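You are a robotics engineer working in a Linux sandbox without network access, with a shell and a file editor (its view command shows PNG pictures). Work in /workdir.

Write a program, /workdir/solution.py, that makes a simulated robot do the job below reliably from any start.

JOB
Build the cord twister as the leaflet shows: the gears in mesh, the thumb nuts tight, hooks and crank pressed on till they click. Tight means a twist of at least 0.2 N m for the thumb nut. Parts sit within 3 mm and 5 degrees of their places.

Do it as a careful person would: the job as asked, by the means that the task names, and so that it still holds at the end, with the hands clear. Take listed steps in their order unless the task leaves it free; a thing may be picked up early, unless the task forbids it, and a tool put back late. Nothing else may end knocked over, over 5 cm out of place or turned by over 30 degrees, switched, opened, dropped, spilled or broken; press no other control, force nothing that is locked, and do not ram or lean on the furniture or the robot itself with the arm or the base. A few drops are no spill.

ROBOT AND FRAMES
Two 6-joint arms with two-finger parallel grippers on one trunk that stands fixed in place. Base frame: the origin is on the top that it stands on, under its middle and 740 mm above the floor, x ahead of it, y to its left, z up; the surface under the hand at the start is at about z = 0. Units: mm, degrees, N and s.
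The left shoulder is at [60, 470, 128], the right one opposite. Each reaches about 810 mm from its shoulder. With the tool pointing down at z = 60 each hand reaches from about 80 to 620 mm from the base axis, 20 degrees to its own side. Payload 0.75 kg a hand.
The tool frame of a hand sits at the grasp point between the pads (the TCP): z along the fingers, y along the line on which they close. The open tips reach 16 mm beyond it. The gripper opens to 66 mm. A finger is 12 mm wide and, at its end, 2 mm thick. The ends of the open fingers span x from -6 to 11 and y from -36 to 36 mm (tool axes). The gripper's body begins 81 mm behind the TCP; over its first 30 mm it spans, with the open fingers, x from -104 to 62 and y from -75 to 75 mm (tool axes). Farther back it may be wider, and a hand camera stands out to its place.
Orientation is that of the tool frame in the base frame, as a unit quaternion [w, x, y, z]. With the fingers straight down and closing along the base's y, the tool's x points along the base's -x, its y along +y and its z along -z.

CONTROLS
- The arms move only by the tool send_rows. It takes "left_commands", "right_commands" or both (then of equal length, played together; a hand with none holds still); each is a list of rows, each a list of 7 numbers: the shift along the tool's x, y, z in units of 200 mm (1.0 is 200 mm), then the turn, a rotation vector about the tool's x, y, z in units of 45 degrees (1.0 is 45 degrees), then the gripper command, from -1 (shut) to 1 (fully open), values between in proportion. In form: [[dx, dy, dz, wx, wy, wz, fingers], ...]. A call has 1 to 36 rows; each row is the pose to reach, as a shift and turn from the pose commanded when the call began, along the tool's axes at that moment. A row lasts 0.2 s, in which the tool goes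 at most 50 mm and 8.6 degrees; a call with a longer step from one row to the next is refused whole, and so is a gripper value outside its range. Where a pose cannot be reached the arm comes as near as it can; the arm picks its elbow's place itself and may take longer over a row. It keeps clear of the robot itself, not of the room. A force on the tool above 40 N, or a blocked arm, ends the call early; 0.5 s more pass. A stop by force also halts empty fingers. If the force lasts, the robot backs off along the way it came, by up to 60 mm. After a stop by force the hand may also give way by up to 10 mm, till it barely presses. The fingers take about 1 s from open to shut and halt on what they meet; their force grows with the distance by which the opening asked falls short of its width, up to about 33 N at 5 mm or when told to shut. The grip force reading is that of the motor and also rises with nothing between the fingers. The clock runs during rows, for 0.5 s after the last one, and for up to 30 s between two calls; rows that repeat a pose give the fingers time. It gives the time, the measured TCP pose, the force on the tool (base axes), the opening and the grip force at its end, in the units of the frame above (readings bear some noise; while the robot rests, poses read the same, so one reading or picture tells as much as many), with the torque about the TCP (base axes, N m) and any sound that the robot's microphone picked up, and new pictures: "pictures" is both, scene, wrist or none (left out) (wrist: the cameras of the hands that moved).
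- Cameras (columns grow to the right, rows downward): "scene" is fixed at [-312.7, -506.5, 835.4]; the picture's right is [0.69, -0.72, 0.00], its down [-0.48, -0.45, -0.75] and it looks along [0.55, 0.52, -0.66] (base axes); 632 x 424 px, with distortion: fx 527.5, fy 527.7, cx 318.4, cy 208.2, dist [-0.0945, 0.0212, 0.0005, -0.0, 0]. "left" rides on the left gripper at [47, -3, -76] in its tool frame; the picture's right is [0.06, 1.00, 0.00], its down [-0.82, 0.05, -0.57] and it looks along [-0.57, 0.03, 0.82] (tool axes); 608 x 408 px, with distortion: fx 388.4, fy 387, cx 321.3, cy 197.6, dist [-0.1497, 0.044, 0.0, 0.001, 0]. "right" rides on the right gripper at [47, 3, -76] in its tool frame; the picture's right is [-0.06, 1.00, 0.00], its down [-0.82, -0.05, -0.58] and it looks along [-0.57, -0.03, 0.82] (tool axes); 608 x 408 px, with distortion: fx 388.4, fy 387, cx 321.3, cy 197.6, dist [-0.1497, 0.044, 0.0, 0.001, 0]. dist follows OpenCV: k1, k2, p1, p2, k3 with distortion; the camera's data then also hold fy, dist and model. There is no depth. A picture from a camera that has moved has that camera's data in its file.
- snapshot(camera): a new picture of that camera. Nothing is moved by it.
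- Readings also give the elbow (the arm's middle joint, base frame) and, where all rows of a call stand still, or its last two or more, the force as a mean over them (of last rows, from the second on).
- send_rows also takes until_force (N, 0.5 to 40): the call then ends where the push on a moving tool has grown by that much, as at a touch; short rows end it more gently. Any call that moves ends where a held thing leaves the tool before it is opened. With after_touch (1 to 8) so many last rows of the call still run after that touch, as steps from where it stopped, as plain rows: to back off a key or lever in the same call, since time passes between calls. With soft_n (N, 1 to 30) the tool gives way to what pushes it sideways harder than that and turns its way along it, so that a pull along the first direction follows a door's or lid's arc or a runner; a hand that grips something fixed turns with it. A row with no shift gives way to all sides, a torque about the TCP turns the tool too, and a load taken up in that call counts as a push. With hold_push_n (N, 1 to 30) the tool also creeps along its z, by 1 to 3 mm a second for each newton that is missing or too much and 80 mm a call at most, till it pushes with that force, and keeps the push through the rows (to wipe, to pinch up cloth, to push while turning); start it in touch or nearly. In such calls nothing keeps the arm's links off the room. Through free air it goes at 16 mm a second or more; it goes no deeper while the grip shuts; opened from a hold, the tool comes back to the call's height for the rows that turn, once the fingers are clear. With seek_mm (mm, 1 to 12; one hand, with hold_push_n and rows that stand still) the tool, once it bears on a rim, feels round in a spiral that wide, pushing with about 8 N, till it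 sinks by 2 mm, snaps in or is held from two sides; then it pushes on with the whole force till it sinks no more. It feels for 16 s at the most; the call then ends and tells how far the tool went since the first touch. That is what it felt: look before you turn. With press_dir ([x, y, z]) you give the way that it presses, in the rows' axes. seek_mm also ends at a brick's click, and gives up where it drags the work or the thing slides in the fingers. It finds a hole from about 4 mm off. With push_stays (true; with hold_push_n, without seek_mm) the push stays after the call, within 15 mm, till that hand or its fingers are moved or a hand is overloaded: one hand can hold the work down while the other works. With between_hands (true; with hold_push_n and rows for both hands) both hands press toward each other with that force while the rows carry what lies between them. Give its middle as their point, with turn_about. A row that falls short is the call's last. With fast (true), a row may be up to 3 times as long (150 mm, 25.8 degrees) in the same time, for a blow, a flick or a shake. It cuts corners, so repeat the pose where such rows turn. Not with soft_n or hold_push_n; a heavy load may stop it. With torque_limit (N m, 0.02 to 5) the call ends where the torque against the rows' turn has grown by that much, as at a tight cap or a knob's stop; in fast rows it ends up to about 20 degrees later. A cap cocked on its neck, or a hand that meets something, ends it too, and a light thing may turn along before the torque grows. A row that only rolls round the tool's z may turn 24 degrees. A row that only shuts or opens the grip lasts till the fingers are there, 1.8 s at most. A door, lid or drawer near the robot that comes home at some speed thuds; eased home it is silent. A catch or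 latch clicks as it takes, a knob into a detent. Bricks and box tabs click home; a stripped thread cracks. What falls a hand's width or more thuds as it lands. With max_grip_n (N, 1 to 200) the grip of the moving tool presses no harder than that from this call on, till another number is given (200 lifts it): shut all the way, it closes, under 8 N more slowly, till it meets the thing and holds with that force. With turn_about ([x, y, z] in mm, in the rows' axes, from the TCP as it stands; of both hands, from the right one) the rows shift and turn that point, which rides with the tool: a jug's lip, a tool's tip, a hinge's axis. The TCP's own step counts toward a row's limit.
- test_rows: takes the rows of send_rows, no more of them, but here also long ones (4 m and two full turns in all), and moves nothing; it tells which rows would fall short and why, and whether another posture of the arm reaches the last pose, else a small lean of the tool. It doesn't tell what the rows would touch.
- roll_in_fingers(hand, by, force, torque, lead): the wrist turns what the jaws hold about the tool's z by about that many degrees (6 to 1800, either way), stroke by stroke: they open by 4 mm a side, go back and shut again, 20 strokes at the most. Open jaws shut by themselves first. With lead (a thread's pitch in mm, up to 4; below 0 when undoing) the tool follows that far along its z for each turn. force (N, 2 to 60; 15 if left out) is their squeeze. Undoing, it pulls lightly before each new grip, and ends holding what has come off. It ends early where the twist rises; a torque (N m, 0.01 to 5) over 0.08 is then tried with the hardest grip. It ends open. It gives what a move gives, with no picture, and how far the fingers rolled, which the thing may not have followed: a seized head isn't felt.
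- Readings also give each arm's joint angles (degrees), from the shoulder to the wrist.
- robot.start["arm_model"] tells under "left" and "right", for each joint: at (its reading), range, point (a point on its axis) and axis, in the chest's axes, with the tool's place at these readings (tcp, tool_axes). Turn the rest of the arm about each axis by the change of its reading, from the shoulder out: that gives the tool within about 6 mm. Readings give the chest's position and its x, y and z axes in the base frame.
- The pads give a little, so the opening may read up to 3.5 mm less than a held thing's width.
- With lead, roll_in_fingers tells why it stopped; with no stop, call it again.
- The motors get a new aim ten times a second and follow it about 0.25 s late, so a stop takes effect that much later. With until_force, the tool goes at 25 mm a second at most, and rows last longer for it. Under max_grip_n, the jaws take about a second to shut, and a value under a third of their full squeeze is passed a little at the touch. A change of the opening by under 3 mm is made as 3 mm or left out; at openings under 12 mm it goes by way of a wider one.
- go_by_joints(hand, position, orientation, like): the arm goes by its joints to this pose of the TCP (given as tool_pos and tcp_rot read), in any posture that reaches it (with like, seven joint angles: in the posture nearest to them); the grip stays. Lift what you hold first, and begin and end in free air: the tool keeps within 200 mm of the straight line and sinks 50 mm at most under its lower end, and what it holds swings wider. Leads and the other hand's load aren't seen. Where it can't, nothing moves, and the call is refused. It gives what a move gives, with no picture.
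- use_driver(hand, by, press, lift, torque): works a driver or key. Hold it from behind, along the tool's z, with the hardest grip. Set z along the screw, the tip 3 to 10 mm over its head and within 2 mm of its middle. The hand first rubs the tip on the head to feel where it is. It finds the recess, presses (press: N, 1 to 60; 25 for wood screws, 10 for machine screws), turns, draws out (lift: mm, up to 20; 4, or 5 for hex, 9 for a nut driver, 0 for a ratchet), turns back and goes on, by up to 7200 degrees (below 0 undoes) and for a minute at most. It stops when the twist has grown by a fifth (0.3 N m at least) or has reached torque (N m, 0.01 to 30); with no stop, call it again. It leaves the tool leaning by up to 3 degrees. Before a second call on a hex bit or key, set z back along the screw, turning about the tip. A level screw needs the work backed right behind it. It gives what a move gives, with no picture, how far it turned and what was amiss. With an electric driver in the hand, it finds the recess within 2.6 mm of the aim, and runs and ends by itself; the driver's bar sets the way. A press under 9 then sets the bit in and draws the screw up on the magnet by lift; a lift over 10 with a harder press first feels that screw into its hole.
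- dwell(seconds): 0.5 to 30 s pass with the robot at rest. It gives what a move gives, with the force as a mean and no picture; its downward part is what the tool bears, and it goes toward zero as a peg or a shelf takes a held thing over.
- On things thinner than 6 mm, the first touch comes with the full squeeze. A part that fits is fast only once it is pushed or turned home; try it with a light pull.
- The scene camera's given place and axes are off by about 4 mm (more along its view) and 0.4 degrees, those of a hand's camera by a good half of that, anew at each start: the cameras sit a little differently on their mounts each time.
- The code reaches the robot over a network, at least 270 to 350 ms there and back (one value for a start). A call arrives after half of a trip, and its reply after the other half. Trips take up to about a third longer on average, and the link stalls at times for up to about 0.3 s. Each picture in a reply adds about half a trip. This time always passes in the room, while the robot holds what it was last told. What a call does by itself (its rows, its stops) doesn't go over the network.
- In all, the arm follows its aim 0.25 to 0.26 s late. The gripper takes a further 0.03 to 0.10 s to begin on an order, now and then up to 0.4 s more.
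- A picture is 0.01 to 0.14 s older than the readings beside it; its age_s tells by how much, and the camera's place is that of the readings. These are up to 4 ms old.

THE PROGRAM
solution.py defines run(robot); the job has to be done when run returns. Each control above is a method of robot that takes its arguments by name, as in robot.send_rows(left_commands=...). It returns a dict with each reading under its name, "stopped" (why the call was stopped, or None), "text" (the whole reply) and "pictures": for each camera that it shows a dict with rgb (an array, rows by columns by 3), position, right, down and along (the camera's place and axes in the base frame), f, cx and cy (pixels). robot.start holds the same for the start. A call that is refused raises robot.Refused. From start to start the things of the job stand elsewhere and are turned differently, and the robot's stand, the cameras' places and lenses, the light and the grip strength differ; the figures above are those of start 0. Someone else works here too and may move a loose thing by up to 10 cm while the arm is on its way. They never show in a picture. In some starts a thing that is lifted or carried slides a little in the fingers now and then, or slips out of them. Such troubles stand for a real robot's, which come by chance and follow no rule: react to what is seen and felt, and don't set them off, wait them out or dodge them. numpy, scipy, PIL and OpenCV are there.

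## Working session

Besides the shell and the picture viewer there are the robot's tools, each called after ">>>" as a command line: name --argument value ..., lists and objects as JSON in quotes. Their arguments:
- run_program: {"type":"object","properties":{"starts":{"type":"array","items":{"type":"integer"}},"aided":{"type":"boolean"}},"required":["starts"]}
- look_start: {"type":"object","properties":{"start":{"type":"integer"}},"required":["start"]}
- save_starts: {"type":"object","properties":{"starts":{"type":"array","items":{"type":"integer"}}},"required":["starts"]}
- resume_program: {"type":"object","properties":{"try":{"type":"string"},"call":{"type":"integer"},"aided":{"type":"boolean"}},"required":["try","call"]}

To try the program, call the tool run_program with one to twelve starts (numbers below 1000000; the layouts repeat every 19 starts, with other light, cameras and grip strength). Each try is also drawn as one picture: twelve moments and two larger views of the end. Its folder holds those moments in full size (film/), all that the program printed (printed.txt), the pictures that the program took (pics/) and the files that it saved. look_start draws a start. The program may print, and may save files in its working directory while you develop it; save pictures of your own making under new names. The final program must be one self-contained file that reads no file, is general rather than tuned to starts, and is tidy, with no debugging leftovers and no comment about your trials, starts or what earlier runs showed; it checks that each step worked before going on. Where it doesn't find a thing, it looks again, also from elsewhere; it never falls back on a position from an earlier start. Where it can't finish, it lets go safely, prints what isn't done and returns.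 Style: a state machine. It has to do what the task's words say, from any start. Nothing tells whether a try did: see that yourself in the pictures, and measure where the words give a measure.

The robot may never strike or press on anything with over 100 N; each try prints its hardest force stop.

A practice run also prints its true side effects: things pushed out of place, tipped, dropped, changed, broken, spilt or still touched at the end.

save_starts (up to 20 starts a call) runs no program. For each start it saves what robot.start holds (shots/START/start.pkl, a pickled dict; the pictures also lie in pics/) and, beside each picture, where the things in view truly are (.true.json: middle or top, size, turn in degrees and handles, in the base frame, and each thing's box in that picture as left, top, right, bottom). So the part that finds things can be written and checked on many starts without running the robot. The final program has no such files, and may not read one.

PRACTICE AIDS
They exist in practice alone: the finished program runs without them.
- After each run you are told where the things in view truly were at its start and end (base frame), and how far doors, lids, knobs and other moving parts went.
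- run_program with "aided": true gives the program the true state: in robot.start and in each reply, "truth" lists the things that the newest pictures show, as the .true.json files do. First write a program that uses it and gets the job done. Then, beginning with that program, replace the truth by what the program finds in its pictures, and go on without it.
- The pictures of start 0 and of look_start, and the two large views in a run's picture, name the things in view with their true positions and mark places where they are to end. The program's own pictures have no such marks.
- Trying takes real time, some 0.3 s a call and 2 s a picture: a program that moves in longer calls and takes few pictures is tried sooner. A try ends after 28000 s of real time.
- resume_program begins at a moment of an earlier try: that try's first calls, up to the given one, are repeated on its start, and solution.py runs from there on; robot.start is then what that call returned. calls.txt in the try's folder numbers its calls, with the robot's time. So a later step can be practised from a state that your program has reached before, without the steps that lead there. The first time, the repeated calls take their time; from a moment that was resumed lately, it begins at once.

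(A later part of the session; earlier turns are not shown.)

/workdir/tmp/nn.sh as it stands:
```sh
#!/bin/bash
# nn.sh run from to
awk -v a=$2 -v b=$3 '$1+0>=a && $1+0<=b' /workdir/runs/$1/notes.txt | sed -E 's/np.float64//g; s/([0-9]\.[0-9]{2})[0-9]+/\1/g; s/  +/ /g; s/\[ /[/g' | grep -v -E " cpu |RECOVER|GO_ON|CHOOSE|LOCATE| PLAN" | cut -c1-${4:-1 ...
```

>>> run_program --starts '[76,79,80,82,84,85,87,89,90,92,93,94]' --aided true

```text
start 76: the program ran to its end; ended at 1964 s after 827 calls; force stops 0; side effects: none; picture: runs/038_start76/film.png
truly, at the start (base frame, mm): twister base middle [315.0, 140.0, 29.0], turned -90.0 degrees; middle gear middle [382.0, 505.0, 11.0], turned 144.0 degrees; crank gear middle [150.0, 177.0, 21.0], turned -100.0 degrees; small gear middle [263.0, 445.0, 21.0], turned -137.0 degrees; spacer sleeve middle [252.0, 291.0, 13.0], turned 146.0 degrees; small gear middle [441.0, 153.0, 21.0], turned -147.0 degrees; spacer sleeve middle [228.0, 523.0, 13.0], turned -180.0 degrees; small gear middle [430.0, 321.0, 21.0], turned 6.0 degrees; spacer sleeve middle [147.0, 348.0, 13.0], turned 149.0 degrees; cover plate middle [150.0, -105.0, 13.0], turned -5.0 degrees; thumb nut middle [433.0, 89.0, 7.0], turned 26.0 degrees; cord hook middle [472.0, -211.0, 8.0], turned 113.0 degrees; thumb nut middle [360.0, 341.0, 7.0], turned -108.0 degrees; cord hook middle [53.0, 90.0, 8.0], turned 35.0 degrees; thumb nut middle [312.0, -213.0, 7.0], turned 123.0 degrees; cord hook middle [295.0, -59.0, 8.0], turned -78.0 degrees
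truly, at the end (base frame, mm): twister base middle [314.0, 140.0, 29.0], turned -90.0 degrees; middle gear middle [314.0, 115.0, 24.0], turned 91.0 degrees; crank gear middle [314.0, 175.0, 34.0], turned -82.0 degrees; small gear middle [315.0, 70.0, 34.0], turned 165.0 degrees; spacer sleeve middle [314.0, 228.0, 24.0], turned 151.0 degrees; small gear middle [275.0, 138.0, 34.0], turned -106.0 degrees; spacer sleeve middle [263.0, 82.0, 24.0], turned 103.0 degrees; small gear middle [354.0, 138.0, 34.0], turned 12.0 degrees; spacer sleeve middle [367.0, 83.0, 24.0], turned 148.0 degrees; cover plate middle [314.0, 147.0, 49.0], turned -90.0 degrees; thumb nut middle [366.0, 83.0, 48.0], turned -16.0 degrees; cord hook middle [275.0, 138.0, 67.0], turned 103.0 degrees; thumb nut middle [314.0, 228.0, 48.0], turned -145.0 degrees; cord hook middle [315.0, 70.0, 67.0], turned 117.0 degrees; thumb nut middle [262.0, 82.0, 48.0], turned 62.0 degrees; cord hook middle [354.0, 138.0, 67.0], turned 92.0 degrees
Step 2, locate: the crank gear is not where it was
Step 11, tighten: the nut is not tight yet
Step 16, grasp: the hook has moved
Step 17, grasp: the hook is not in the fingers
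done 19 of 19 calls 828 cpu 121

start 79: the program ran to its end; ended at 2197 s after 930 calls; force stops 1, the hardest at 53 N; side effects: none; picture: runs/038_start79/film.png
truly, at the start (base frame, mm): twister base middle [272.0, 140.0, 29.0], turned -85.0 degrees; middle gear middle [222.0, 508.0, 11.0], turned -104.0 degrees; crank gear middle [211.0, 410.0, 21.0], turned 64.0 degrees; small gear middle [461.0, 243.0, 21.0], turned 106.0 degrees; spacer sleeve middle [454.0, 6.0, 13.0], turned -75.0 degrees; small gear middle [409.0, 539.0, 21.0], turned -161.0 degrees; spacer sleeve middle [282.0, 404.0, 13.0], turned -16.0 degrees; small gear middle [449.0, 306.0, 21.0], turned 15.0 degrees; spacer sleeve middle [396.0, 320.0, 13.0], turned 67.0 degrees; cover plate middle [194.0, -160.0, 13.0], turned 61.0 degrees; thumb nut middle [286.0, 354.0, 7.0], turned -171.0 degrees; cord hook middle [410.0, -144.0, 6.0], turned 2.0 degrees; thumb nut middle [387.0, 255.0, 7.0], turned 79.0 degrees; cord hook middle [428.0, 66.0, 8.0], turned -159.0 degrees; thumb nut middle [122.0, 27.0, 7.0], turned -167.0 degrees; cord hook middle [452.0, 149.0, 8.0], turned 34.0 degrees
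truly, at the end (base frame, mm): twister base middle [272.0, 140.0, 29.0], turned -85.0 degrees; middle gear middle [274.0, 116.0, 24.0], turned -174.0 degrees; crank gear middle [269.0, 175.0, 34.0], turned 28.0 degrees; small gear middle [311.0, 142.0, 34.0], turned -161.0 degrees; spacer sleeve middle [225.0, 78.0, 24.0], turned -97.0 degrees; small gear middle [233.0, 134.0, 34.0], turned 110.0 degrees; spacer sleeve middle [264.0, 228.0, 24.0], turned -57.0 degrees; small gear middle [279.0, 70.0, 34.0], turned 49.0 degrees; spacer sleeve middle [328.0, 88.0, 24.0], turned 31.0 degrees; cover plate middle [271.0, 147.0, 49.0], turned -85.0 degrees; thumb nut middle [264.0, 228.0, 48.0], turned 136.0 degrees; cord hook middle [233.0, 134.0, 67.0], turned -76.0 degrees; thumb nut middle [329.0, 88.0, 48.0], turned -88.0 degrees; cord hook middle [311.0, 142.0, 67.0], turned 108.0 degrees; thumb nut middle [226.0, 78.0, 48.0], turned 169.0 degrees; cord hook middle [278.0, 70.0, 67.0], turned 124.0 degrees
Step 14, tighten: the nut is not tight yet
Step 14, tighten: the nut is not tight yet
Step 14, tighten: the nut is not tight yet
Step 18, choose: no hook is to be seen
Step 18, put_down: stopped in row 4 (right hand): the force on the tool passed its limit at 53 N (the readings are from after the stop); the commanded pose is now the measured one
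Step 18, insert: the hook does not go on
done 19 of 19 calls 931 cpu 123

start 80: the program ran to its end; ended at 2356 s after 912 calls; force stops 0; side effects: none; picture: runs/038_start80/film.png
truly, at the start (base frame, mm): twister base middle [335.0, 126.0, 29.0], turned -90.0 degrees; middle gear middle [229.0, 328.0, 11.0], turned -178.0 degrees; crank gear middle [473.0, 423.0, 21.0], turned 99.0 degrees; small gear middle [247.0, 473.0, 21.0], turned -166.0 degrees; spacer sleeve middle [370.0, 272.0, 13.0], turned -10.0 degrees; small gear middle [323.0, 510.0, 21.0], turned -133.0 degrees; spacer sleeve middle [295.0, 400.0, 13.0], turned -7.0 degrees; small gear middle [141.0, 133.0, 21.0], turned 128.0 degrees; spacer sleeve middle [162.0, 198.0, 13.0], turned 58.0 degrees; cover plate middle [139.0, -72.0, 13.0], turned 87.0 degrees; thumb nut middle [221.0, 99.0, 7.0], turned -115.0 degrees; cord hook middle [299.0, -53.0, 8.0], turned -120.0 degrees; thumb nut middle [131.0, 245.0, 7.0], turned -135.0 degrees; cord hook middle [523.0, -109.0, 8.0], turned 158.0 degrees; thumb nut middle [83.0, 327.0, 7.0], turned 164.0 degrees; cord hook middle [306.0, -104.0, 8.0], turned -176.0 degrees
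truly, at the end (base frame, mm): twister base middle [334.0, 127.0, 29.0], turned -90.0 degrees; middle gear middle [334.0, 102.0, 24.0], turned 179.0 degrees; crank gear middle [335.0, 162.0, 34.0], turned 23.0 degrees; small gear middle [334.0, 56.0, 34.0], turned 106.0 degrees; spacer sleeve middle [386.0, 69.0, 24.0], turned -24.0 degrees; small gear middle [374.0, 124.0, 34.0], turned 166.0 degrees; spacer sleeve middle [334.0, 214.0, 24.0], turned -37.0 degrees; small gear middle [295.0, 124.0, 34.0], turned 136.0 degrees; spacer sleeve middle [282.0, 69.0, 24.0], turned 71.0 degrees; cover plate middle [335.0, 133.0, 49.0], turned -90.0 degrees; thumb nut middle [282.0, 69.0, 48.0], turned 160.0 degrees; cord hook middle [334.0, 56.0, 67.0], turned 88.0 degrees; thumb nut middle [335.0, 215.0, 48.0], turned 131.0 degrees; cord hook middle [295.0, 124.0, 67.0], turned -89.0 degrees; thumb nut middle [386.0, 68.0, 48.0], turned -145.0 degrees; cord hook middle [374.0, 124.0, 67.0], turned 88.0 degrees
Step 12, tighten: the nut is not tight yet
Step 19, plan: the crank cannot be taken
Step 19, plan: the crank cannot be taken
Step 19, plan: the crank cannot be taken
Step 19, plan: the crank cannot be taken
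Step 19, plan: the crank cannot be taken
Step 19, plan: the crank cannot be taken
done 18 of 19 calls 913 cpu 118

start 82: the program ran to its end; ended at 1766 s after 733 calls; force stops 0; side effects: tw crank is still touched; picture: runs/038_start82/film.png
truly, at the start (base frame, mm): twister base middle [318.0, 92.0, 29.0], turned -87.0 degrees; middle gear middle [132.0, 80.0, 11.0], turned 121.0 degrees; crank gear middle [143.0, 317.0, 21.0], turned 74.0 degrees; small gear middle [288.0, 407.0, 21.0], turned -151.0 degrees; spacer sleeve middle [261.0, 281.0, 13.0], turned -173.0 degrees; small gear middle [115.0, 237.0, 21.0], turned 110.0 degrees; spacer sleeve middle [320.0, 236.0, 13.0], turned 170.0 degrees; small gear middle [391.0, 410.0, 21.0], turned -26.0 degrees; spacer sleeve middle [449.0, 91.0, 13.0], turned 134.0 degrees; cover plate middle [208.0, -183.0, 13.0], turned 52.0 degrees; thumb nut middle [463.0, 220.0, 7.0], turned 50.0 degrees; cord hook middle [343.0, -270.0, 8.0], turned -137.0 degrees; thumb nut middle [425.0, 157.0, 7.0], turned -86.0 degrees; cord hook middle [462.0, 45.0, 8.0], turned -118.0 degrees; thumb nut middle [349.0, 320.0, 7.0], turned 12.0 degrees; cord hook middle [544.0, -226.0, 8.0], turned -80.0 degrees
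truly, at the end (base frame, mm): twister base middle [318.0, 92.0, 29.0], turned -88.0 degrees; middle gear middle [319.0, 67.0, 24.0], turned 138.0 degrees; crank gear middle [316.0, 127.0, 34.0], turned 84.0 degrees; small gear middle [321.0, 21.0, 34.0], turned 165.0 degrees; small gear middle [357.0, 91.0, 34.0], turned -72.0 degrees; spacer sleeve middle [269.0, 32.0, 24.0], turned 132.0 degrees; cover plate middle [318.0, 98.0, 49.0], turned -88.0 degrees; thumb nut middle [372.0, 36.0, 48.0], turned 123.0 degrees; cord hook middle [357.0, 91.0, 67.0], turned 91.0 degrees; thumb nut middle [268.0, 32.0, 48.0], turned 168.0 degrees; cord hook middle [321.0, 22.0, 67.0], turned 109.0 degrees; thumb nut middle [314.0, 180.0, 48.0], turned -9.0 degrees; cord hook middle [279.0, 88.0, 67.0], turned 94.0 degrees; hand crank middle [194.0, -24.0, 134.0], turned -149.0 degrees; white bracelet middle [308.0, -450.0, 9.0], turned -2.0 degrees; brass knob middle [300.0, -360.0, 11.0], turned -90.0 degrees
Step 16, locate: the hook cannot be looked at
Step 16, locate: the hook cannot be looked at
Step 19, carry: the left arm cannot bend that way
Step 19, carry: the left arm cannot bend that way
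Step 19, carry: the left arm cannot bend that way
Step 19, put_down: the left arm cannot bend that way
Step 19, carry: the left arm cannot bend that way
Step 19, carry: the left arm cannot bend that way
done 18 of 19 calls 734 cpu 119

start 84: the program ran to its end; ended at 1980 s after 812 calls; force stops 0; side effects: none; picture: runs/038_start84/film.png
truly, at the start (base frame, mm): twister base middle [291.0, 143.0, 29.0], turned -87.0 degrees; middle gear middle [433.0, 100.0, 11.0], turned 91.0 degrees; crank gear middle [562.0, 411.0, 21.0], turned -55.0 degrees; small gear middle [281.0, 391.0, 21.0], turned 58.0 degrees; spacer sleeve middle [127.0, 365.0, 13.0], turned 129.0 degrees; small gear middle [410.0, 431.0, 21.0], turned 123.0 degrees; spacer sleeve middle [462.0, 341.0, 13.0], turned 159.0 degrees; small gear middle [214.0, 489.0, 21.0], turned 162.0 degrees; spacer sleeve middle [214.0, 337.0, 13.0], turned 53.0 degrees; cover plate middle [272.0, -121.0, 13.0], turned -83.0 degrees; thumb nut middle [67.0, 155.0, 7.0], turned 68.0 degrees; cord hook middle [416.0, 209.0, 8.0], turned -4.0 degrees; thumb nut middle [120.0, 114.0, 7.0], turned 123.0 degrees; cord hook middle [151.0, -10.0, 8.0], turned 90.0 degrees; thumb nut middle [175.0, 277.0, 7.0], turned 4.0 degrees; cord hook middle [76.0, -28.0, 8.0], turned 165.0 degrees
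truly, at the end (base frame, mm): twister base middle [285.0, 146.0, 29.0], turned -89.0 degrees; middle gear middle [286.0, 121.0, 24.0], turned 90.0 degrees; crank gear middle [285.0, 181.0, 34.0], turned -111.0 degrees; small gear middle [286.0, 76.0, 34.0], turned 15.0 degrees; spacer sleeve middle [338.0, 88.0, 24.0], turned 174.0 degrees; small gear middle [246.0, 143.0, 34.0], turned 47.0 degrees; spacer sleeve middle [233.0, 88.0, 24.0], turned 111.0 degrees; small gear middle [324.0, 144.0, 34.0], turned 108.0 degrees; spacer sleeve middle [284.0, 234.0, 24.0], turned 37.0 degrees; cover plate middle [285.0, 153.0, 49.0], turned -90.0 degrees; thumb nut middle [234.0, 88.0, 48.0], turned 70.0 degrees; cord hook middle [285.0, 76.0, 67.0], turned -139.0 degrees; thumb nut middle [338.0, 89.0, 48.0], turned 116.0 degrees; cord hook middle [324.0, 144.0, 67.0], turned 134.0 degrees; thumb nut middle [284.0, 234.0, 48.0], turned -6.0 degrees; cord hook middle [246.0, 143.0, 67.0], turned -150.0 degrees
Step 17, put_down: stopped in row 30 (right hand): the held thing left the tool; the commanded pose is now the measured one
Step 19, insert: the crank does not go on
Step 19, insert: the crank does not go on
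Step 19, insert: the crank does not go on
Step 19, insert: the crank does not go on
done 19 of 19 calls 813 cpu 117

start 85: the program ran to its end; ended at 1713 s after 701 calls; force stops 0; side effects: none; picture: runs/038_start85/film.png
truly, at the start (base frame, mm): twister base middle [297.0, 154.0, 29.0], turned -94.0 degrees; middle gear middle [434.0, 238.0, 11.0], turned 160.0 degrees; crank gear middle [77.0, 273.0, 21.0], turned -20.0 degrees; small gear middle [252.0, 378.0, 21.0], turned 152.0 degrees; spacer sleeve middle [326.0, 510.0, 13.0], turned 5.0 degrees; small gear middle [229.0, 456.0, 21.0], turned 10.0 degrees; spacer sleeve middle [336.0, 432.0, 13.0], turned 150.0 degrees; small gear middle [158.0, 279.0, 21.0], turned -170.0 degrees; spacer sleeve middle [291.0, 443.0, 13.0], turned 126.0 degrees; cover plate middle [261.0, -126.0, 13.0], turned -89.0 degrees; thumb nut middle [363.0, 351.0, 7.0], turned 88.0 degrees; cord hook middle [428.0, -192.0, 8.0], turned -127.0 degrees; thumb nut middle [102.0, -15.0, 7.0], turned -64.0 degrees; cord hook middle [421.0, -54.0, 16.0], turned -69.0 degrees; thumb nut middle [175.0, 81.0, 7.0], turned -57.0 degrees; cord hook middle [124.0, 116.0, 8.0], turned 24.0 degrees
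truly, at the end (base frame, mm): twister base middle [295.0, 155.0, 29.0], turned -95.0 degrees; middle gear middle [294.0, 130.0, 24.0], turned 176.0 degrees; crank gear middle [298.0, 190.0, 34.0], turned 18.0 degrees; small gear middle [289.0, 85.0, 34.0], turned -110.0 degrees; spacer sleeve middle [239.0, 102.0, 24.0], turned -78.0 degrees; small gear middle [256.0, 156.0, 34.0], turned -51.0 degrees; spacer sleeve middle [342.0, 93.0, 24.0], turned 105.0 degrees; small gear middle [334.0, 149.0, 34.0], turned -171.0 degrees; spacer sleeve middle [303.0, 242.0, 24.0], turned 88.0 degrees; cover plate middle [296.0, 162.0, 49.0], turned -95.0 degrees; thumb nut middle [303.0, 243.0, 48.0], turned 48.0 degrees; cord hook middle [256.0, 156.0, 67.0], turned -156.0 degrees; thumb nut middle [239.0, 102.0, 48.0], turned -116.0 degrees; cord hook middle [334.0, 149.0, 67.0], turned -103.0 degrees; thumb nut middle [342.0, 93.0, 48.0], turned -55.0 degrees; cord hook middle [289.0, 85.0, 67.0], turned -94.0 degrees
done 19 of 19 calls 702 cpu 111

start 87: the program ran to its end; ended at 1915 s after 840 calls; force stops 0; side effects: none; picture: runs/038_start87/film.png
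truly, at the start (base frame, mm): twister base middle [328.0, 152.0, 29.0], turned -88.0 degrees; middle gear middle [390.0, 491.0, 11.0], turned 131.0 degrees; crank gear middle [346.0, 383.0, 21.0], turned 31.0 degrees; small gear middle [185.0, 314.0, 21.0], turned 52.0 degrees; spacer sleeve middle [269.0, 392.0, 13.0], turned -126.0 degrees; small gear middle [103.0, 126.0, 21.0], turned -45.0 degrees; spacer sleeve middle [250.0, 537.0, 13.0], turned 45.0 degrees; small gear middle [448.0, 264.0, 21.0], turned -133.0 degrees; spacer sleeve middle [236.0, 335.0, 13.0], turned 46.0 degrees; cover plate middle [174.0, -183.0, 13.0], turned 167.0 degrees; thumb nut middle [434.0, 33.0, 7.0], turned 93.0 degrees; cord hook middle [178.0, 107.0, 8.0], turned -98.0 degrees; thumb nut middle [461.0, 90.0, 7.0], turned -50.0 degrees; cord hook middle [431.0, -152.0, 16.0], turned 130.0 degrees; thumb nut middle [66.0, 186.0, 7.0], turned 178.0 degrees; cord hook middle [524.0, -213.0, 8.0], turned 90.0 degrees
truly, at the end (base frame, mm): twister base middle [328.0, 152.0, 29.0], turned -89.0 degrees; middle gear middle [329.0, 126.0, 24.0], turned 76.0 degrees; crank gear middle [328.0, 187.0, 34.0], turned -6.0 degrees; small gear middle [331.0, 81.0, 34.0], turned 47.0 degrees; spacer sleeve middle [382.0, 95.0, 24.0], turned -158.0 degrees; small gear middle [290.0, 148.0, 34.0], turned -17.0 degrees; spacer sleeve middle [278.0, 92.0, 24.0], turned -32.0 degrees; small gear middle [368.0, 150.0, 34.0], turned -44.0 degrees; spacer sleeve middle [326.0, 240.0, 24.0], turned 50.0 degrees; cover plate middle [329.0, 159.0, 49.0], turned -89.0 degrees; thumb nut middle [278.0, 93.0, 48.0], turned 66.0 degrees; cord hook middle [331.0, 82.0, 67.0], turned 90.0 degrees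; thumb nut middle [382.0, 95.0, 48.0], turned 84.0 degrees; cord hook middle [368.0, 151.0, 67.0], turned 90.0 degrees; thumb nut middle [326.0, 240.0, 48.0], turned -164.0 degrees; cord hook middle [289.0, 149.0, 67.0], turned 152.0 degrees
Step 17, locate: the hook is not where it was
Step 17, insert: the hook does not go on
Step 17, insert: the hook does not go on
Step 18, locate: the hook is not where it was
done 19 of 19 calls 841 cpu 116

start 89: the program ran to its end; ended at 1809 s after 768 calls; force stops 0; side effects: none; picture: runs/038_start89/film.png
truly, at the start (base frame, mm): twister base middle [325.0, 143.0, 29.0], turned -90.0 degrees; middle gear middle [75.0, 327.0, 11.0], turned 20.0 degrees; crank gear middle [121.0, 160.0, 21.0], turned -1.0 degrees; small gear middle [274.0, 421.0, 21.0], turned -152.0 degrees; spacer sleeve middle [212.0, 105.0, 13.0], turned -8.0 degrees; small gear middle [243.0, 538.0, 21.0], turned 153.0 degrees; spacer sleeve middle [283.0, 341.0, 13.0], turned 121.0 degrees; small gear middle [163.0, 298.0, 21.0], turned 67.0 degrees; spacer sleeve middle [353.0, 345.0, 13.0], turned 14.0 degrees; cover plate middle [196.0, -162.0, 13.0], turned -15.0 degrees; thumb nut middle [445.0, 73.0, 7.0], turned 67.0 degrees; cord hook middle [66.0, 72.0, 8.0], turned 30.0 degrees; thumb nut middle [250.0, -13.0, 7.0], turned 168.0 degrees; cord hook middle [470.0, 9.0, 8.0], turned -87.0 degrees; cord hook middle [191.0, 29.0, 8.0], turned -81.0 degrees; hand crank middle [410.0, -152.0, 14.0], turned 123.0 degrees
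truly, at the end (base frame, mm): twister base middle [324.0, 144.0, 29.0], turned -90.0 degrees; middle gear middle [324.0, 118.0, 24.0], turned 45.0 degrees; crank gear middle [324.0, 179.0, 34.0], turned 37.0 degrees; small gear middle [325.0, 73.0, 34.0], turned 165.0 degrees; spacer sleeve middle [272.0, 86.0, 24.0], turned 7.0 degrees; small gear middle [285.0, 142.0, 34.0], turned 74.0 degrees; spacer sleeve middle [324.0, 232.0, 24.0], turned 114.0 degrees; small gear middle [363.0, 141.0, 34.0], turned 74.0 degrees; spacer sleeve middle [376.0, 86.0, 24.0], turned -17.0 degrees; cover plate middle [324.0, 151.0, 49.0], turned -90.0 degrees; thumb nut middle [376.0, 86.0, 48.0], turned 57.0 degrees; cord hook middle [363.0, 141.0, 67.0], turned -134.0 degrees; thumb nut middle [272.0, 86.0, 48.0], turned 159.0 degrees; cord hook middle [285.0, 142.0, 67.0], turned 151.0 degrees; thumb nut middle [324.0, 232.0, 48.0], turned -101.0 degrees; cord hook middle [325.0, 74.0, 67.0], turned 88.0 degrees
done 19 of 19 calls 769 cpu 120

start 90: the program ran to its end; ended at 2111 s after 911 calls; force stops 0; side effects: none; picture: runs/038_start90/film.png
truly, at the start (base frame, mm): twister base middle [360.0, 130.0, 29.0], turned 163.0 degrees; middle gear middle [202.0, 496.0, 11.0], turned -113.0 degrees; crank gear middle [418.0, 508.0, 21.0], turned 39.0 degrees; small gear middle [358.0, 290.0, 21.0], turned 133.0 degrees; spacer sleeve middle [69.0, 219.0, 13.0], turned -9.0 degrees; small gear middle [417.0, 378.0, 21.0], turned 135.0 degrees; spacer sleeve middle [428.0, 319.0, 13.0], turned 134.0 degrees; small gear middle [314.0, 486.0, 21.0], turned -137.0 degrees; spacer sleeve middle [365.0, 356.0, 13.0], turned 162.0 degrees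; cover plate middle [220.0, -187.0, 13.0], turned -12.0 degrees; thumb nut middle [174.0, 113.0, 7.0], turned -180.0 degrees; cord hook middle [424.0, 289.0, 8.0], turned 92.0 degrees; thumb nut middle [238.0, -3.0, 7.0], turned 119.0 degrees; cord hook middle [105.0, 24.0, 8.0], turned -31.0 degrees; thumb nut middle [297.0, -66.0, 7.0], turned 48.0 degrees; cord hook middle [438.0, -85.0, 8.0], turned 75.0 degrees
truly, at the end (base frame, mm): twister base middle [358.0, 132.0, 29.0], turned 162.0 degrees; middle gear middle [334.0, 140.0, 24.0], turned 178.0 degrees; crank gear middle [392.0, 121.0, 34.0], turned -26.0 degrees; small gear middle [292.0, 153.0, 34.0], turned 116.0 degrees; small gear middle [344.0, 95.0, 34.0], turned 85.0 degrees; spacer sleeve middle [287.0, 101.0, 24.0], turned 148.0 degrees; small gear middle [368.0, 170.0, 34.0], turned 176.0 degrees; spacer sleeve middle [442.0, 105.0, 24.0], turned 97.0 degrees; cover plate middle [365.0, 130.0, 49.0], turned 162.0 degrees; thumb nut middle [442.0, 105.0, 48.0], turned 130.0 degrees; cord hook middle [292.0, 154.0, 67.0], turned 116.0 degrees; thumb nut middle [287.0, 100.0, 48.0], turned 89.0 degrees; cord hook middle [344.0, 95.0, 67.0], turned -82.0 degrees; thumb nut middle [319.0, 199.0, 48.0], turned -92.0 degrees; cord hook middle [368.0, 170.0, 67.0], turned 100.0 degrees; hand crank middle [403.0, 113.0, 69.0], turned 144.0 degrees
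Step 10, tighten: the nut is not tight yet
Step 12, insert: the nut does not go on
Step 19, insert: the crank does not go on
Step 19, press: the crank has not clicked
Step 19, press: the crank has not clicked
done 19 of 19 calls 912 cpu 111

start 92: the program ran to its end; ended at 1765 s after 735 calls; force stops 0; side effects: none; picture: runs/038_start92/film.png
truly, at the start (base frame, mm): twister base middle [315.0, 140.0, 29.0], turned -90.0 degrees; middle gear middle [170.0, 318.0, 11.0], turned 124.0 degrees; crank gear middle [339.0, 296.0, 21.0], turned 4.0 degrees; small gear middle [381.0, 427.0, 21.0], turned 141.0 degrees; spacer sleeve middle [443.0, 136.0, 13.0], turned -40.0 degrees; small gear middle [259.0, 461.0, 21.0], turned 5.0 degrees; spacer sleeve middle [109.0, 209.0, 13.0], turned -33.0 degrees; small gear middle [258.0, 328.0, 21.0], turned 165.0 degrees; spacer sleeve middle [274.0, 543.0, 13.0], turned 83.0 degrees; cover plate middle [176.0, -120.0, 13.0], turned -141.0 degrees; thumb nut middle [458.0, 86.0, 7.0], turned -103.0 degrees; cord hook middle [417.0, -78.0, 16.0], turned -167.0 degrees; thumb nut middle [123.0, 143.0, 7.0], turned 56.0 degrees; cord hook middle [358.0, -172.0, 8.0], turned -7.0 degrees; thumb nut middle [202.0, 186.0, 7.0], turned 110.0 degrees; cord hook middle [466.0, 31.0, 8.0], turned 174.0 degrees
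truly, at the end (base frame, mm): twister base middle [315.0, 140.0, 29.0], turned -90.0 degrees; middle gear middle [315.0, 115.0, 24.0], turned 120.0 degrees; crank gear middle [315.0, 175.0, 34.0], turned -7.0 degrees; small gear middle [276.0, 138.0, 34.0], turned 104.0 degrees; spacer sleeve middle [263.0, 82.0, 24.0], turned -27.0 degrees; small gear middle [354.0, 137.0, 34.0], turned 14.0 degrees; spacer sleeve middle [315.0, 228.0, 24.0], turned -3.0 degrees; small gear middle [315.0, 69.0, 34.0], turned 134.0 degrees; spacer sleeve middle [367.0, 82.0, 24.0], turned 11.0 degrees; cover plate middle [315.0, 147.0, 49.0], turned -90.0 degrees; thumb nut middle [263.0, 82.0, 48.0], turned -115.0 degrees; cord hook middle [354.0, 137.0, 67.0], turned -135.0 degrees; thumb nut middle [367.0, 82.0, 48.0], turned 52.0 degrees; cord hook middle [276.0, 137.0, 67.0], turned -152.0 degrees; thumb nut middle [315.0, 228.0, 48.0], turned 91.0 degrees; cord hook middle [315.0, 69.0, 67.0], turned -90.0 degrees
done 19 of 19 calls 736 cpu 121

start 93: the program ran to its end; ended at 2073 s after 886 calls; force stops 0; side effects: none; picture: runs/038_start93/film.png
truly, at the start (base frame, mm): twister base middle [315.0, 90.0, 29.0], turned -90.0 degrees; middle gear middle [481.0, 406.0, 11.0], turned 172.0 degrees; crank gear middle [106.0, 142.0, 21.0], turned -77.0 degrees; small gear middle [446.0, 324.0, 21.0], turned -104.0 degrees; spacer sleeve middle [93.0, 313.0, 13.0], turned -135.0 degrees; small gear middle [321.0, 265.0, 21.0], turned -123.0 degrees; spacer sleeve middle [363.0, 357.0, 13.0], turned 174.0 degrees; small gear middle [293.0, 426.0, 21.0], turned -125.0 degrees; spacer sleeve middle [436.0, 166.0, 13.0], turned 92.0 degrees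; cover plate middle [151.0, -197.0, 13.0], turned 88.0 degrees; thumb nut middle [174.0, 273.0, 7.0], turned -171.0 degrees; cord hook middle [509.0, -226.0, 8.0], turned 23.0 degrees; thumb nut middle [194.0, 346.0, 7.0], turned 81.0 degrees; cord hook middle [465.0, -138.0, 8.0], turned 170.0 degrees; thumb nut middle [311.0, -59.0, 7.0], turned -176.0 degrees; cord hook middle [424.0, -37.0, 8.0], turned -118.0 degrees
truly, at the end (base frame, mm): twister base middle [311.0, 93.0, 29.0], turned -88.0 degrees; middle gear middle [312.0, 68.0, 24.0], turned 17.0 degrees; crank gear middle [309.0, 128.0, 34.0], turned -49.0 degrees; small gear middle [271.0, 89.0, 34.0], turned 13.0 degrees; spacer sleeve middle [364.0, 37.0, 24.0], turned -113.0 degrees; small gear middle [313.0, 22.0, 34.0], turned 168.0 degrees; spacer sleeve middle [308.0, 181.0, 24.0], turned 149.0 degrees; small gear middle [350.0, 92.0, 34.0], turned -162.0 degrees; spacer sleeve middle [261.0, 34.0, 24.0], turned 126.0 degrees; cover plate middle [310.0, 100.0, 49.0], turned -88.0 degrees; thumb nut middle [364.0, 37.0, 48.0], turned 27.0 degrees; cord hook middle [271.0, 89.0, 67.0], turned -146.0 degrees; thumb nut middle [308.0, 181.0, 48.0], turned 39.0 degrees; cord hook middle [350.0, 92.0, 67.0], turned 136.0 degrees; thumb nut middle [261.0, 33.0, 48.0], turned 157.0 degrees; cord hook middle [313.0, 22.0, 67.0], turned -81.0 degrees
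Step 14, tighten: the nut is not tight yet
Step 14, tighten: the nut is not tight yet
Step 19, insert: the crank does not go on
done 19 of 19 calls 887 cpu 104

start 94: the program ran to its end; ended at 1828 s after 825 calls; force stops 1, the hardest at 48 N; side effects: none; picture: runs/038_start94/film.png
truly, at the start (base frame, mm): twister base middle [354.0, 216.0, 29.0], turned -178.0 degrees; middle gear middle [359.0, 379.0, 11.0], turned -6.0 degrees; crank gear middle [301.0, 612.0, 21.0], turned -71.0 degrees; small gear middle [138.0, 68.0, 21.0], turned -161.0 degrees; spacer sleeve middle [129.0, 210.0, 13.0], turned -33.0 degrees; small gear middle [455.0, 632.0, 21.0], turned -78.0 degrees; spacer sleeve middle [309.0, 474.0, 13.0], turned 42.0 degrees; small gear middle [432.0, 337.0, 21.0], turned 73.0 degrees; spacer sleeve middle [444.0, 464.0, 13.0], turned -151.0 degrees; cover plate middle [265.0, -12.0, 13.0], turned 89.0 degrees; thumb nut middle [510.0, 523.0, 7.0], turned -28.0 degrees; cord hook middle [303.0, 379.0, 8.0], turned 9.0 degrees; thumb nut middle [208.0, 399.0, 7.0], turned 83.0 degrees; cord hook middle [447.0, 44.0, 8.0], turned -167.0 degrees; thumb nut middle [54.0, 151.0, 7.0], turned 96.0 degrees; cord hook middle [488.0, -106.0, 8.0], turned -82.0 degrees
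truly, at the end (base frame, mm): twister base middle [354.0, 216.0, 29.0], turned -178.0 degrees; middle gear middle [329.0, 216.0, 24.0], turned -43.0 degrees; crank gear middle [389.0, 217.0, 34.0], turned -141.0 degrees; small gear middle [352.0, 177.0, 34.0], turned -136.0 degrees; spacer sleeve middle [298.0, 163.0, 24.0], turned -17.0 degrees; small gear middle [351.0, 255.0, 34.0], turned -73.0 degrees; spacer sleeve middle [442.0, 219.0, 24.0], turned -48.0 degrees; small gear middle [284.0, 214.0, 34.0], turned 77.0 degrees; spacer sleeve middle [294.0, 267.0, 24.0], turned 161.0 degrees; cover plate middle [361.0, 217.0, 49.0], turned -178.0 degrees; thumb nut middle [294.0, 266.0, 48.0], turned -95.0 degrees; cord hook middle [284.0, 214.0, 67.0], turned 134.0 degrees; thumb nut middle [442.0, 219.0, 48.0], turned 29.0 degrees; cord hook middle [352.0, 177.0, 67.0], turned 125.0 degrees; thumb nut middle [298.0, 162.0, 48.0], turned 99.0 degrees; cord hook middle [350.0, 256.0, 67.0], turned 133.0 degrees
Step 9, insert: the cover does not go on
Step 19, grasp: the crank is not in the fingers
done 19 of 19 calls 826 cpu 105
```

```bash
cd /workdir; for r in 80 82; do echo == $r; a=$(grep -n -m1 "CHOOSE 18" runs/038_start$r/notes.txt | cut -d: -f2 | cut -d' ' -f1); bash tmp/nn.sh 038_start$r $a 2000 170 | head -50; done
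```

```text
== 80
780 base 0.71 n409 [-0.24 -0.01 -0.8 0. -0. -0.07] n107
780 built hook 0.71 n99 [0.13 -0.26 -0.33 0.05 -0.19 12.21] 
780 TROUBLE Trouble the crank cannot be taken 
780 choice left [180, (50.0)] 30 True
780 SEEK 18 left crank t=1769
784 found [(array([435.47, -173.89, 16.02]), (0.78))]
784 TROUBLE Trouble the crank cannot be taken 
784 choice right [180, (50.0)] 30 True
784 SEEK 18 right crank t=1789
787 found [(array([435.12, -173.66, 15.26]), (0.78))]
787 TROUBLE Trouble the crank cannot be taken 
787 choice right [180, (50.0)] 30 True
787 SEEK 18 right crank t=1805
790 found [(array([435.19, -173.3 , 14.75]), (0.78))]
790 SURVEY 18 right crank t=1821
829 things [('peg board', [407.0, -102.0, 11.0], 0.91), ('roll', [402.0, -306.0, 47.0], 0.7), ('crank', [435.0, -173.0, 14.0], 0.83)] [-1.55 0.45 -0.42 3.75 0.45 -1.35 0.
829 TROUBLE Trouble the crank cannot be taken 
829 choice right [180, (50.0)] 30 True
829 SEEK 18 right crank t=1988
832 found [(array([434.93, -173.68, 15.12]), (0.77))]
832 SURVEY 18 right crank t=2008
870 things [('peg board', [408.0, -101.0, 9.0], 0.86), ('roll', [402.0, -306.0, 45.0], 0.8), ('crank', [436.0, -173.0, 14.0], 0.83)] [-1.55 0.45 -0.42 3.75 0.45 -1.35 0.0
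870 TROUBLE Trouble the crank cannot be taken 
870 choice right [180, (50.0)] 30 True
870 SEEK 18 right crank t=2168
873 found [(array([435.21, -173.8 , 14.27]), (0.80))]
873 SURVEY 18 right crank t=2188
912 things [('peg board', [405.0, -101.0, 13.0], 0.88), ('roll', [401.0, -305.0, 47.0], 0.67), ('crank', [436.0, -173.0, 15.0], 0.8)] [-1.55 0.45 -0.42 3.75 0.45 -1.35 0.
912 TROUBLE Trouble the crank cannot be taken 
912 choice right [180, (50.0)] 30 True
== 82
704 base 0.70 n419 [-0.3 -0.01 -0.81 0.05 -0.05 0.04] n111
704 built hook 0.76 n109 [-0.71 -0.18 0.72 0.09 -0.31 6.08] 
705 choice right [180, 0, 0, 0] 30 False
706 relook crank 0.80 [510.86 -151.2 6. ] moved [0.57 -2.09 -2.97] tilt 91.2 n112
706 GRASP 18 right crank t=1703
708 relook crank 0.65 [508.82 -151.2 5.03] moved [-2.04 -0. -0.97] tilt 91.8 n113
715 gripped 14.4 [0.21 -1.03 2.34 0.39 0.2 -0.07]
716 hold 0.74 n43 [-2.91 -0.1 -0.94 -0.75 -11.33 0.03] gap 14.4 n114
716 PUT_DOWN 18 right crank t=1720
717 hold 0.68 n39 [0.01 -0.07 -0.04 -0.13 0.53 -0.01] gap 14.4 n115
720 put [185.35 -29.33 9. ] [0.35 0.67 1.87 0.31 -0.07 0.06]
723 choice left [180, (54.0)] 30 True
724 relook crank 0.70 [186.65 -27.11 7.17] moved [1.3 2.22 -1.83] tilt 90.3 n116
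724 GRASP 18 left crank t=1749
726 relook crank 0.75 [185.96 -25.88 8.08] moved [-0.69 1.24 0.9 ] tilt 89.7 n117
730 gripped 14.4 [-0.54 0.11 -0.85 0.17 -0.11 0.21]
731 hold 0.86 n42 [-0.18 0.16 0.14 0.14 -0.54 -0.64] gap 14.1 n118
731 CARRY 18 left crank t=1762
731 TROUBLE OutOfReach the left arm cannot bend that way 
732 CARRY 18 left crank t=1764
732 TROUBLE OutOfReach the left arm cannot bend that way 
733 CARRY 18 left crank t=1766
733 TROUBLE OutOfReach the left arm cannot bend that way 
733 PUT_DOWN 18 left crank t=1766
733 TROUBLE OutOfReach the left arm cannot bend that way 
733 CARRY 18 left crank t=1766
733 TROUBLE OutOfReach the left arm cannot bend that way 
733 CARRY 18 left crank t=1766
733 TROUBLE OutOfReach the left arm cannot bend that way 
```

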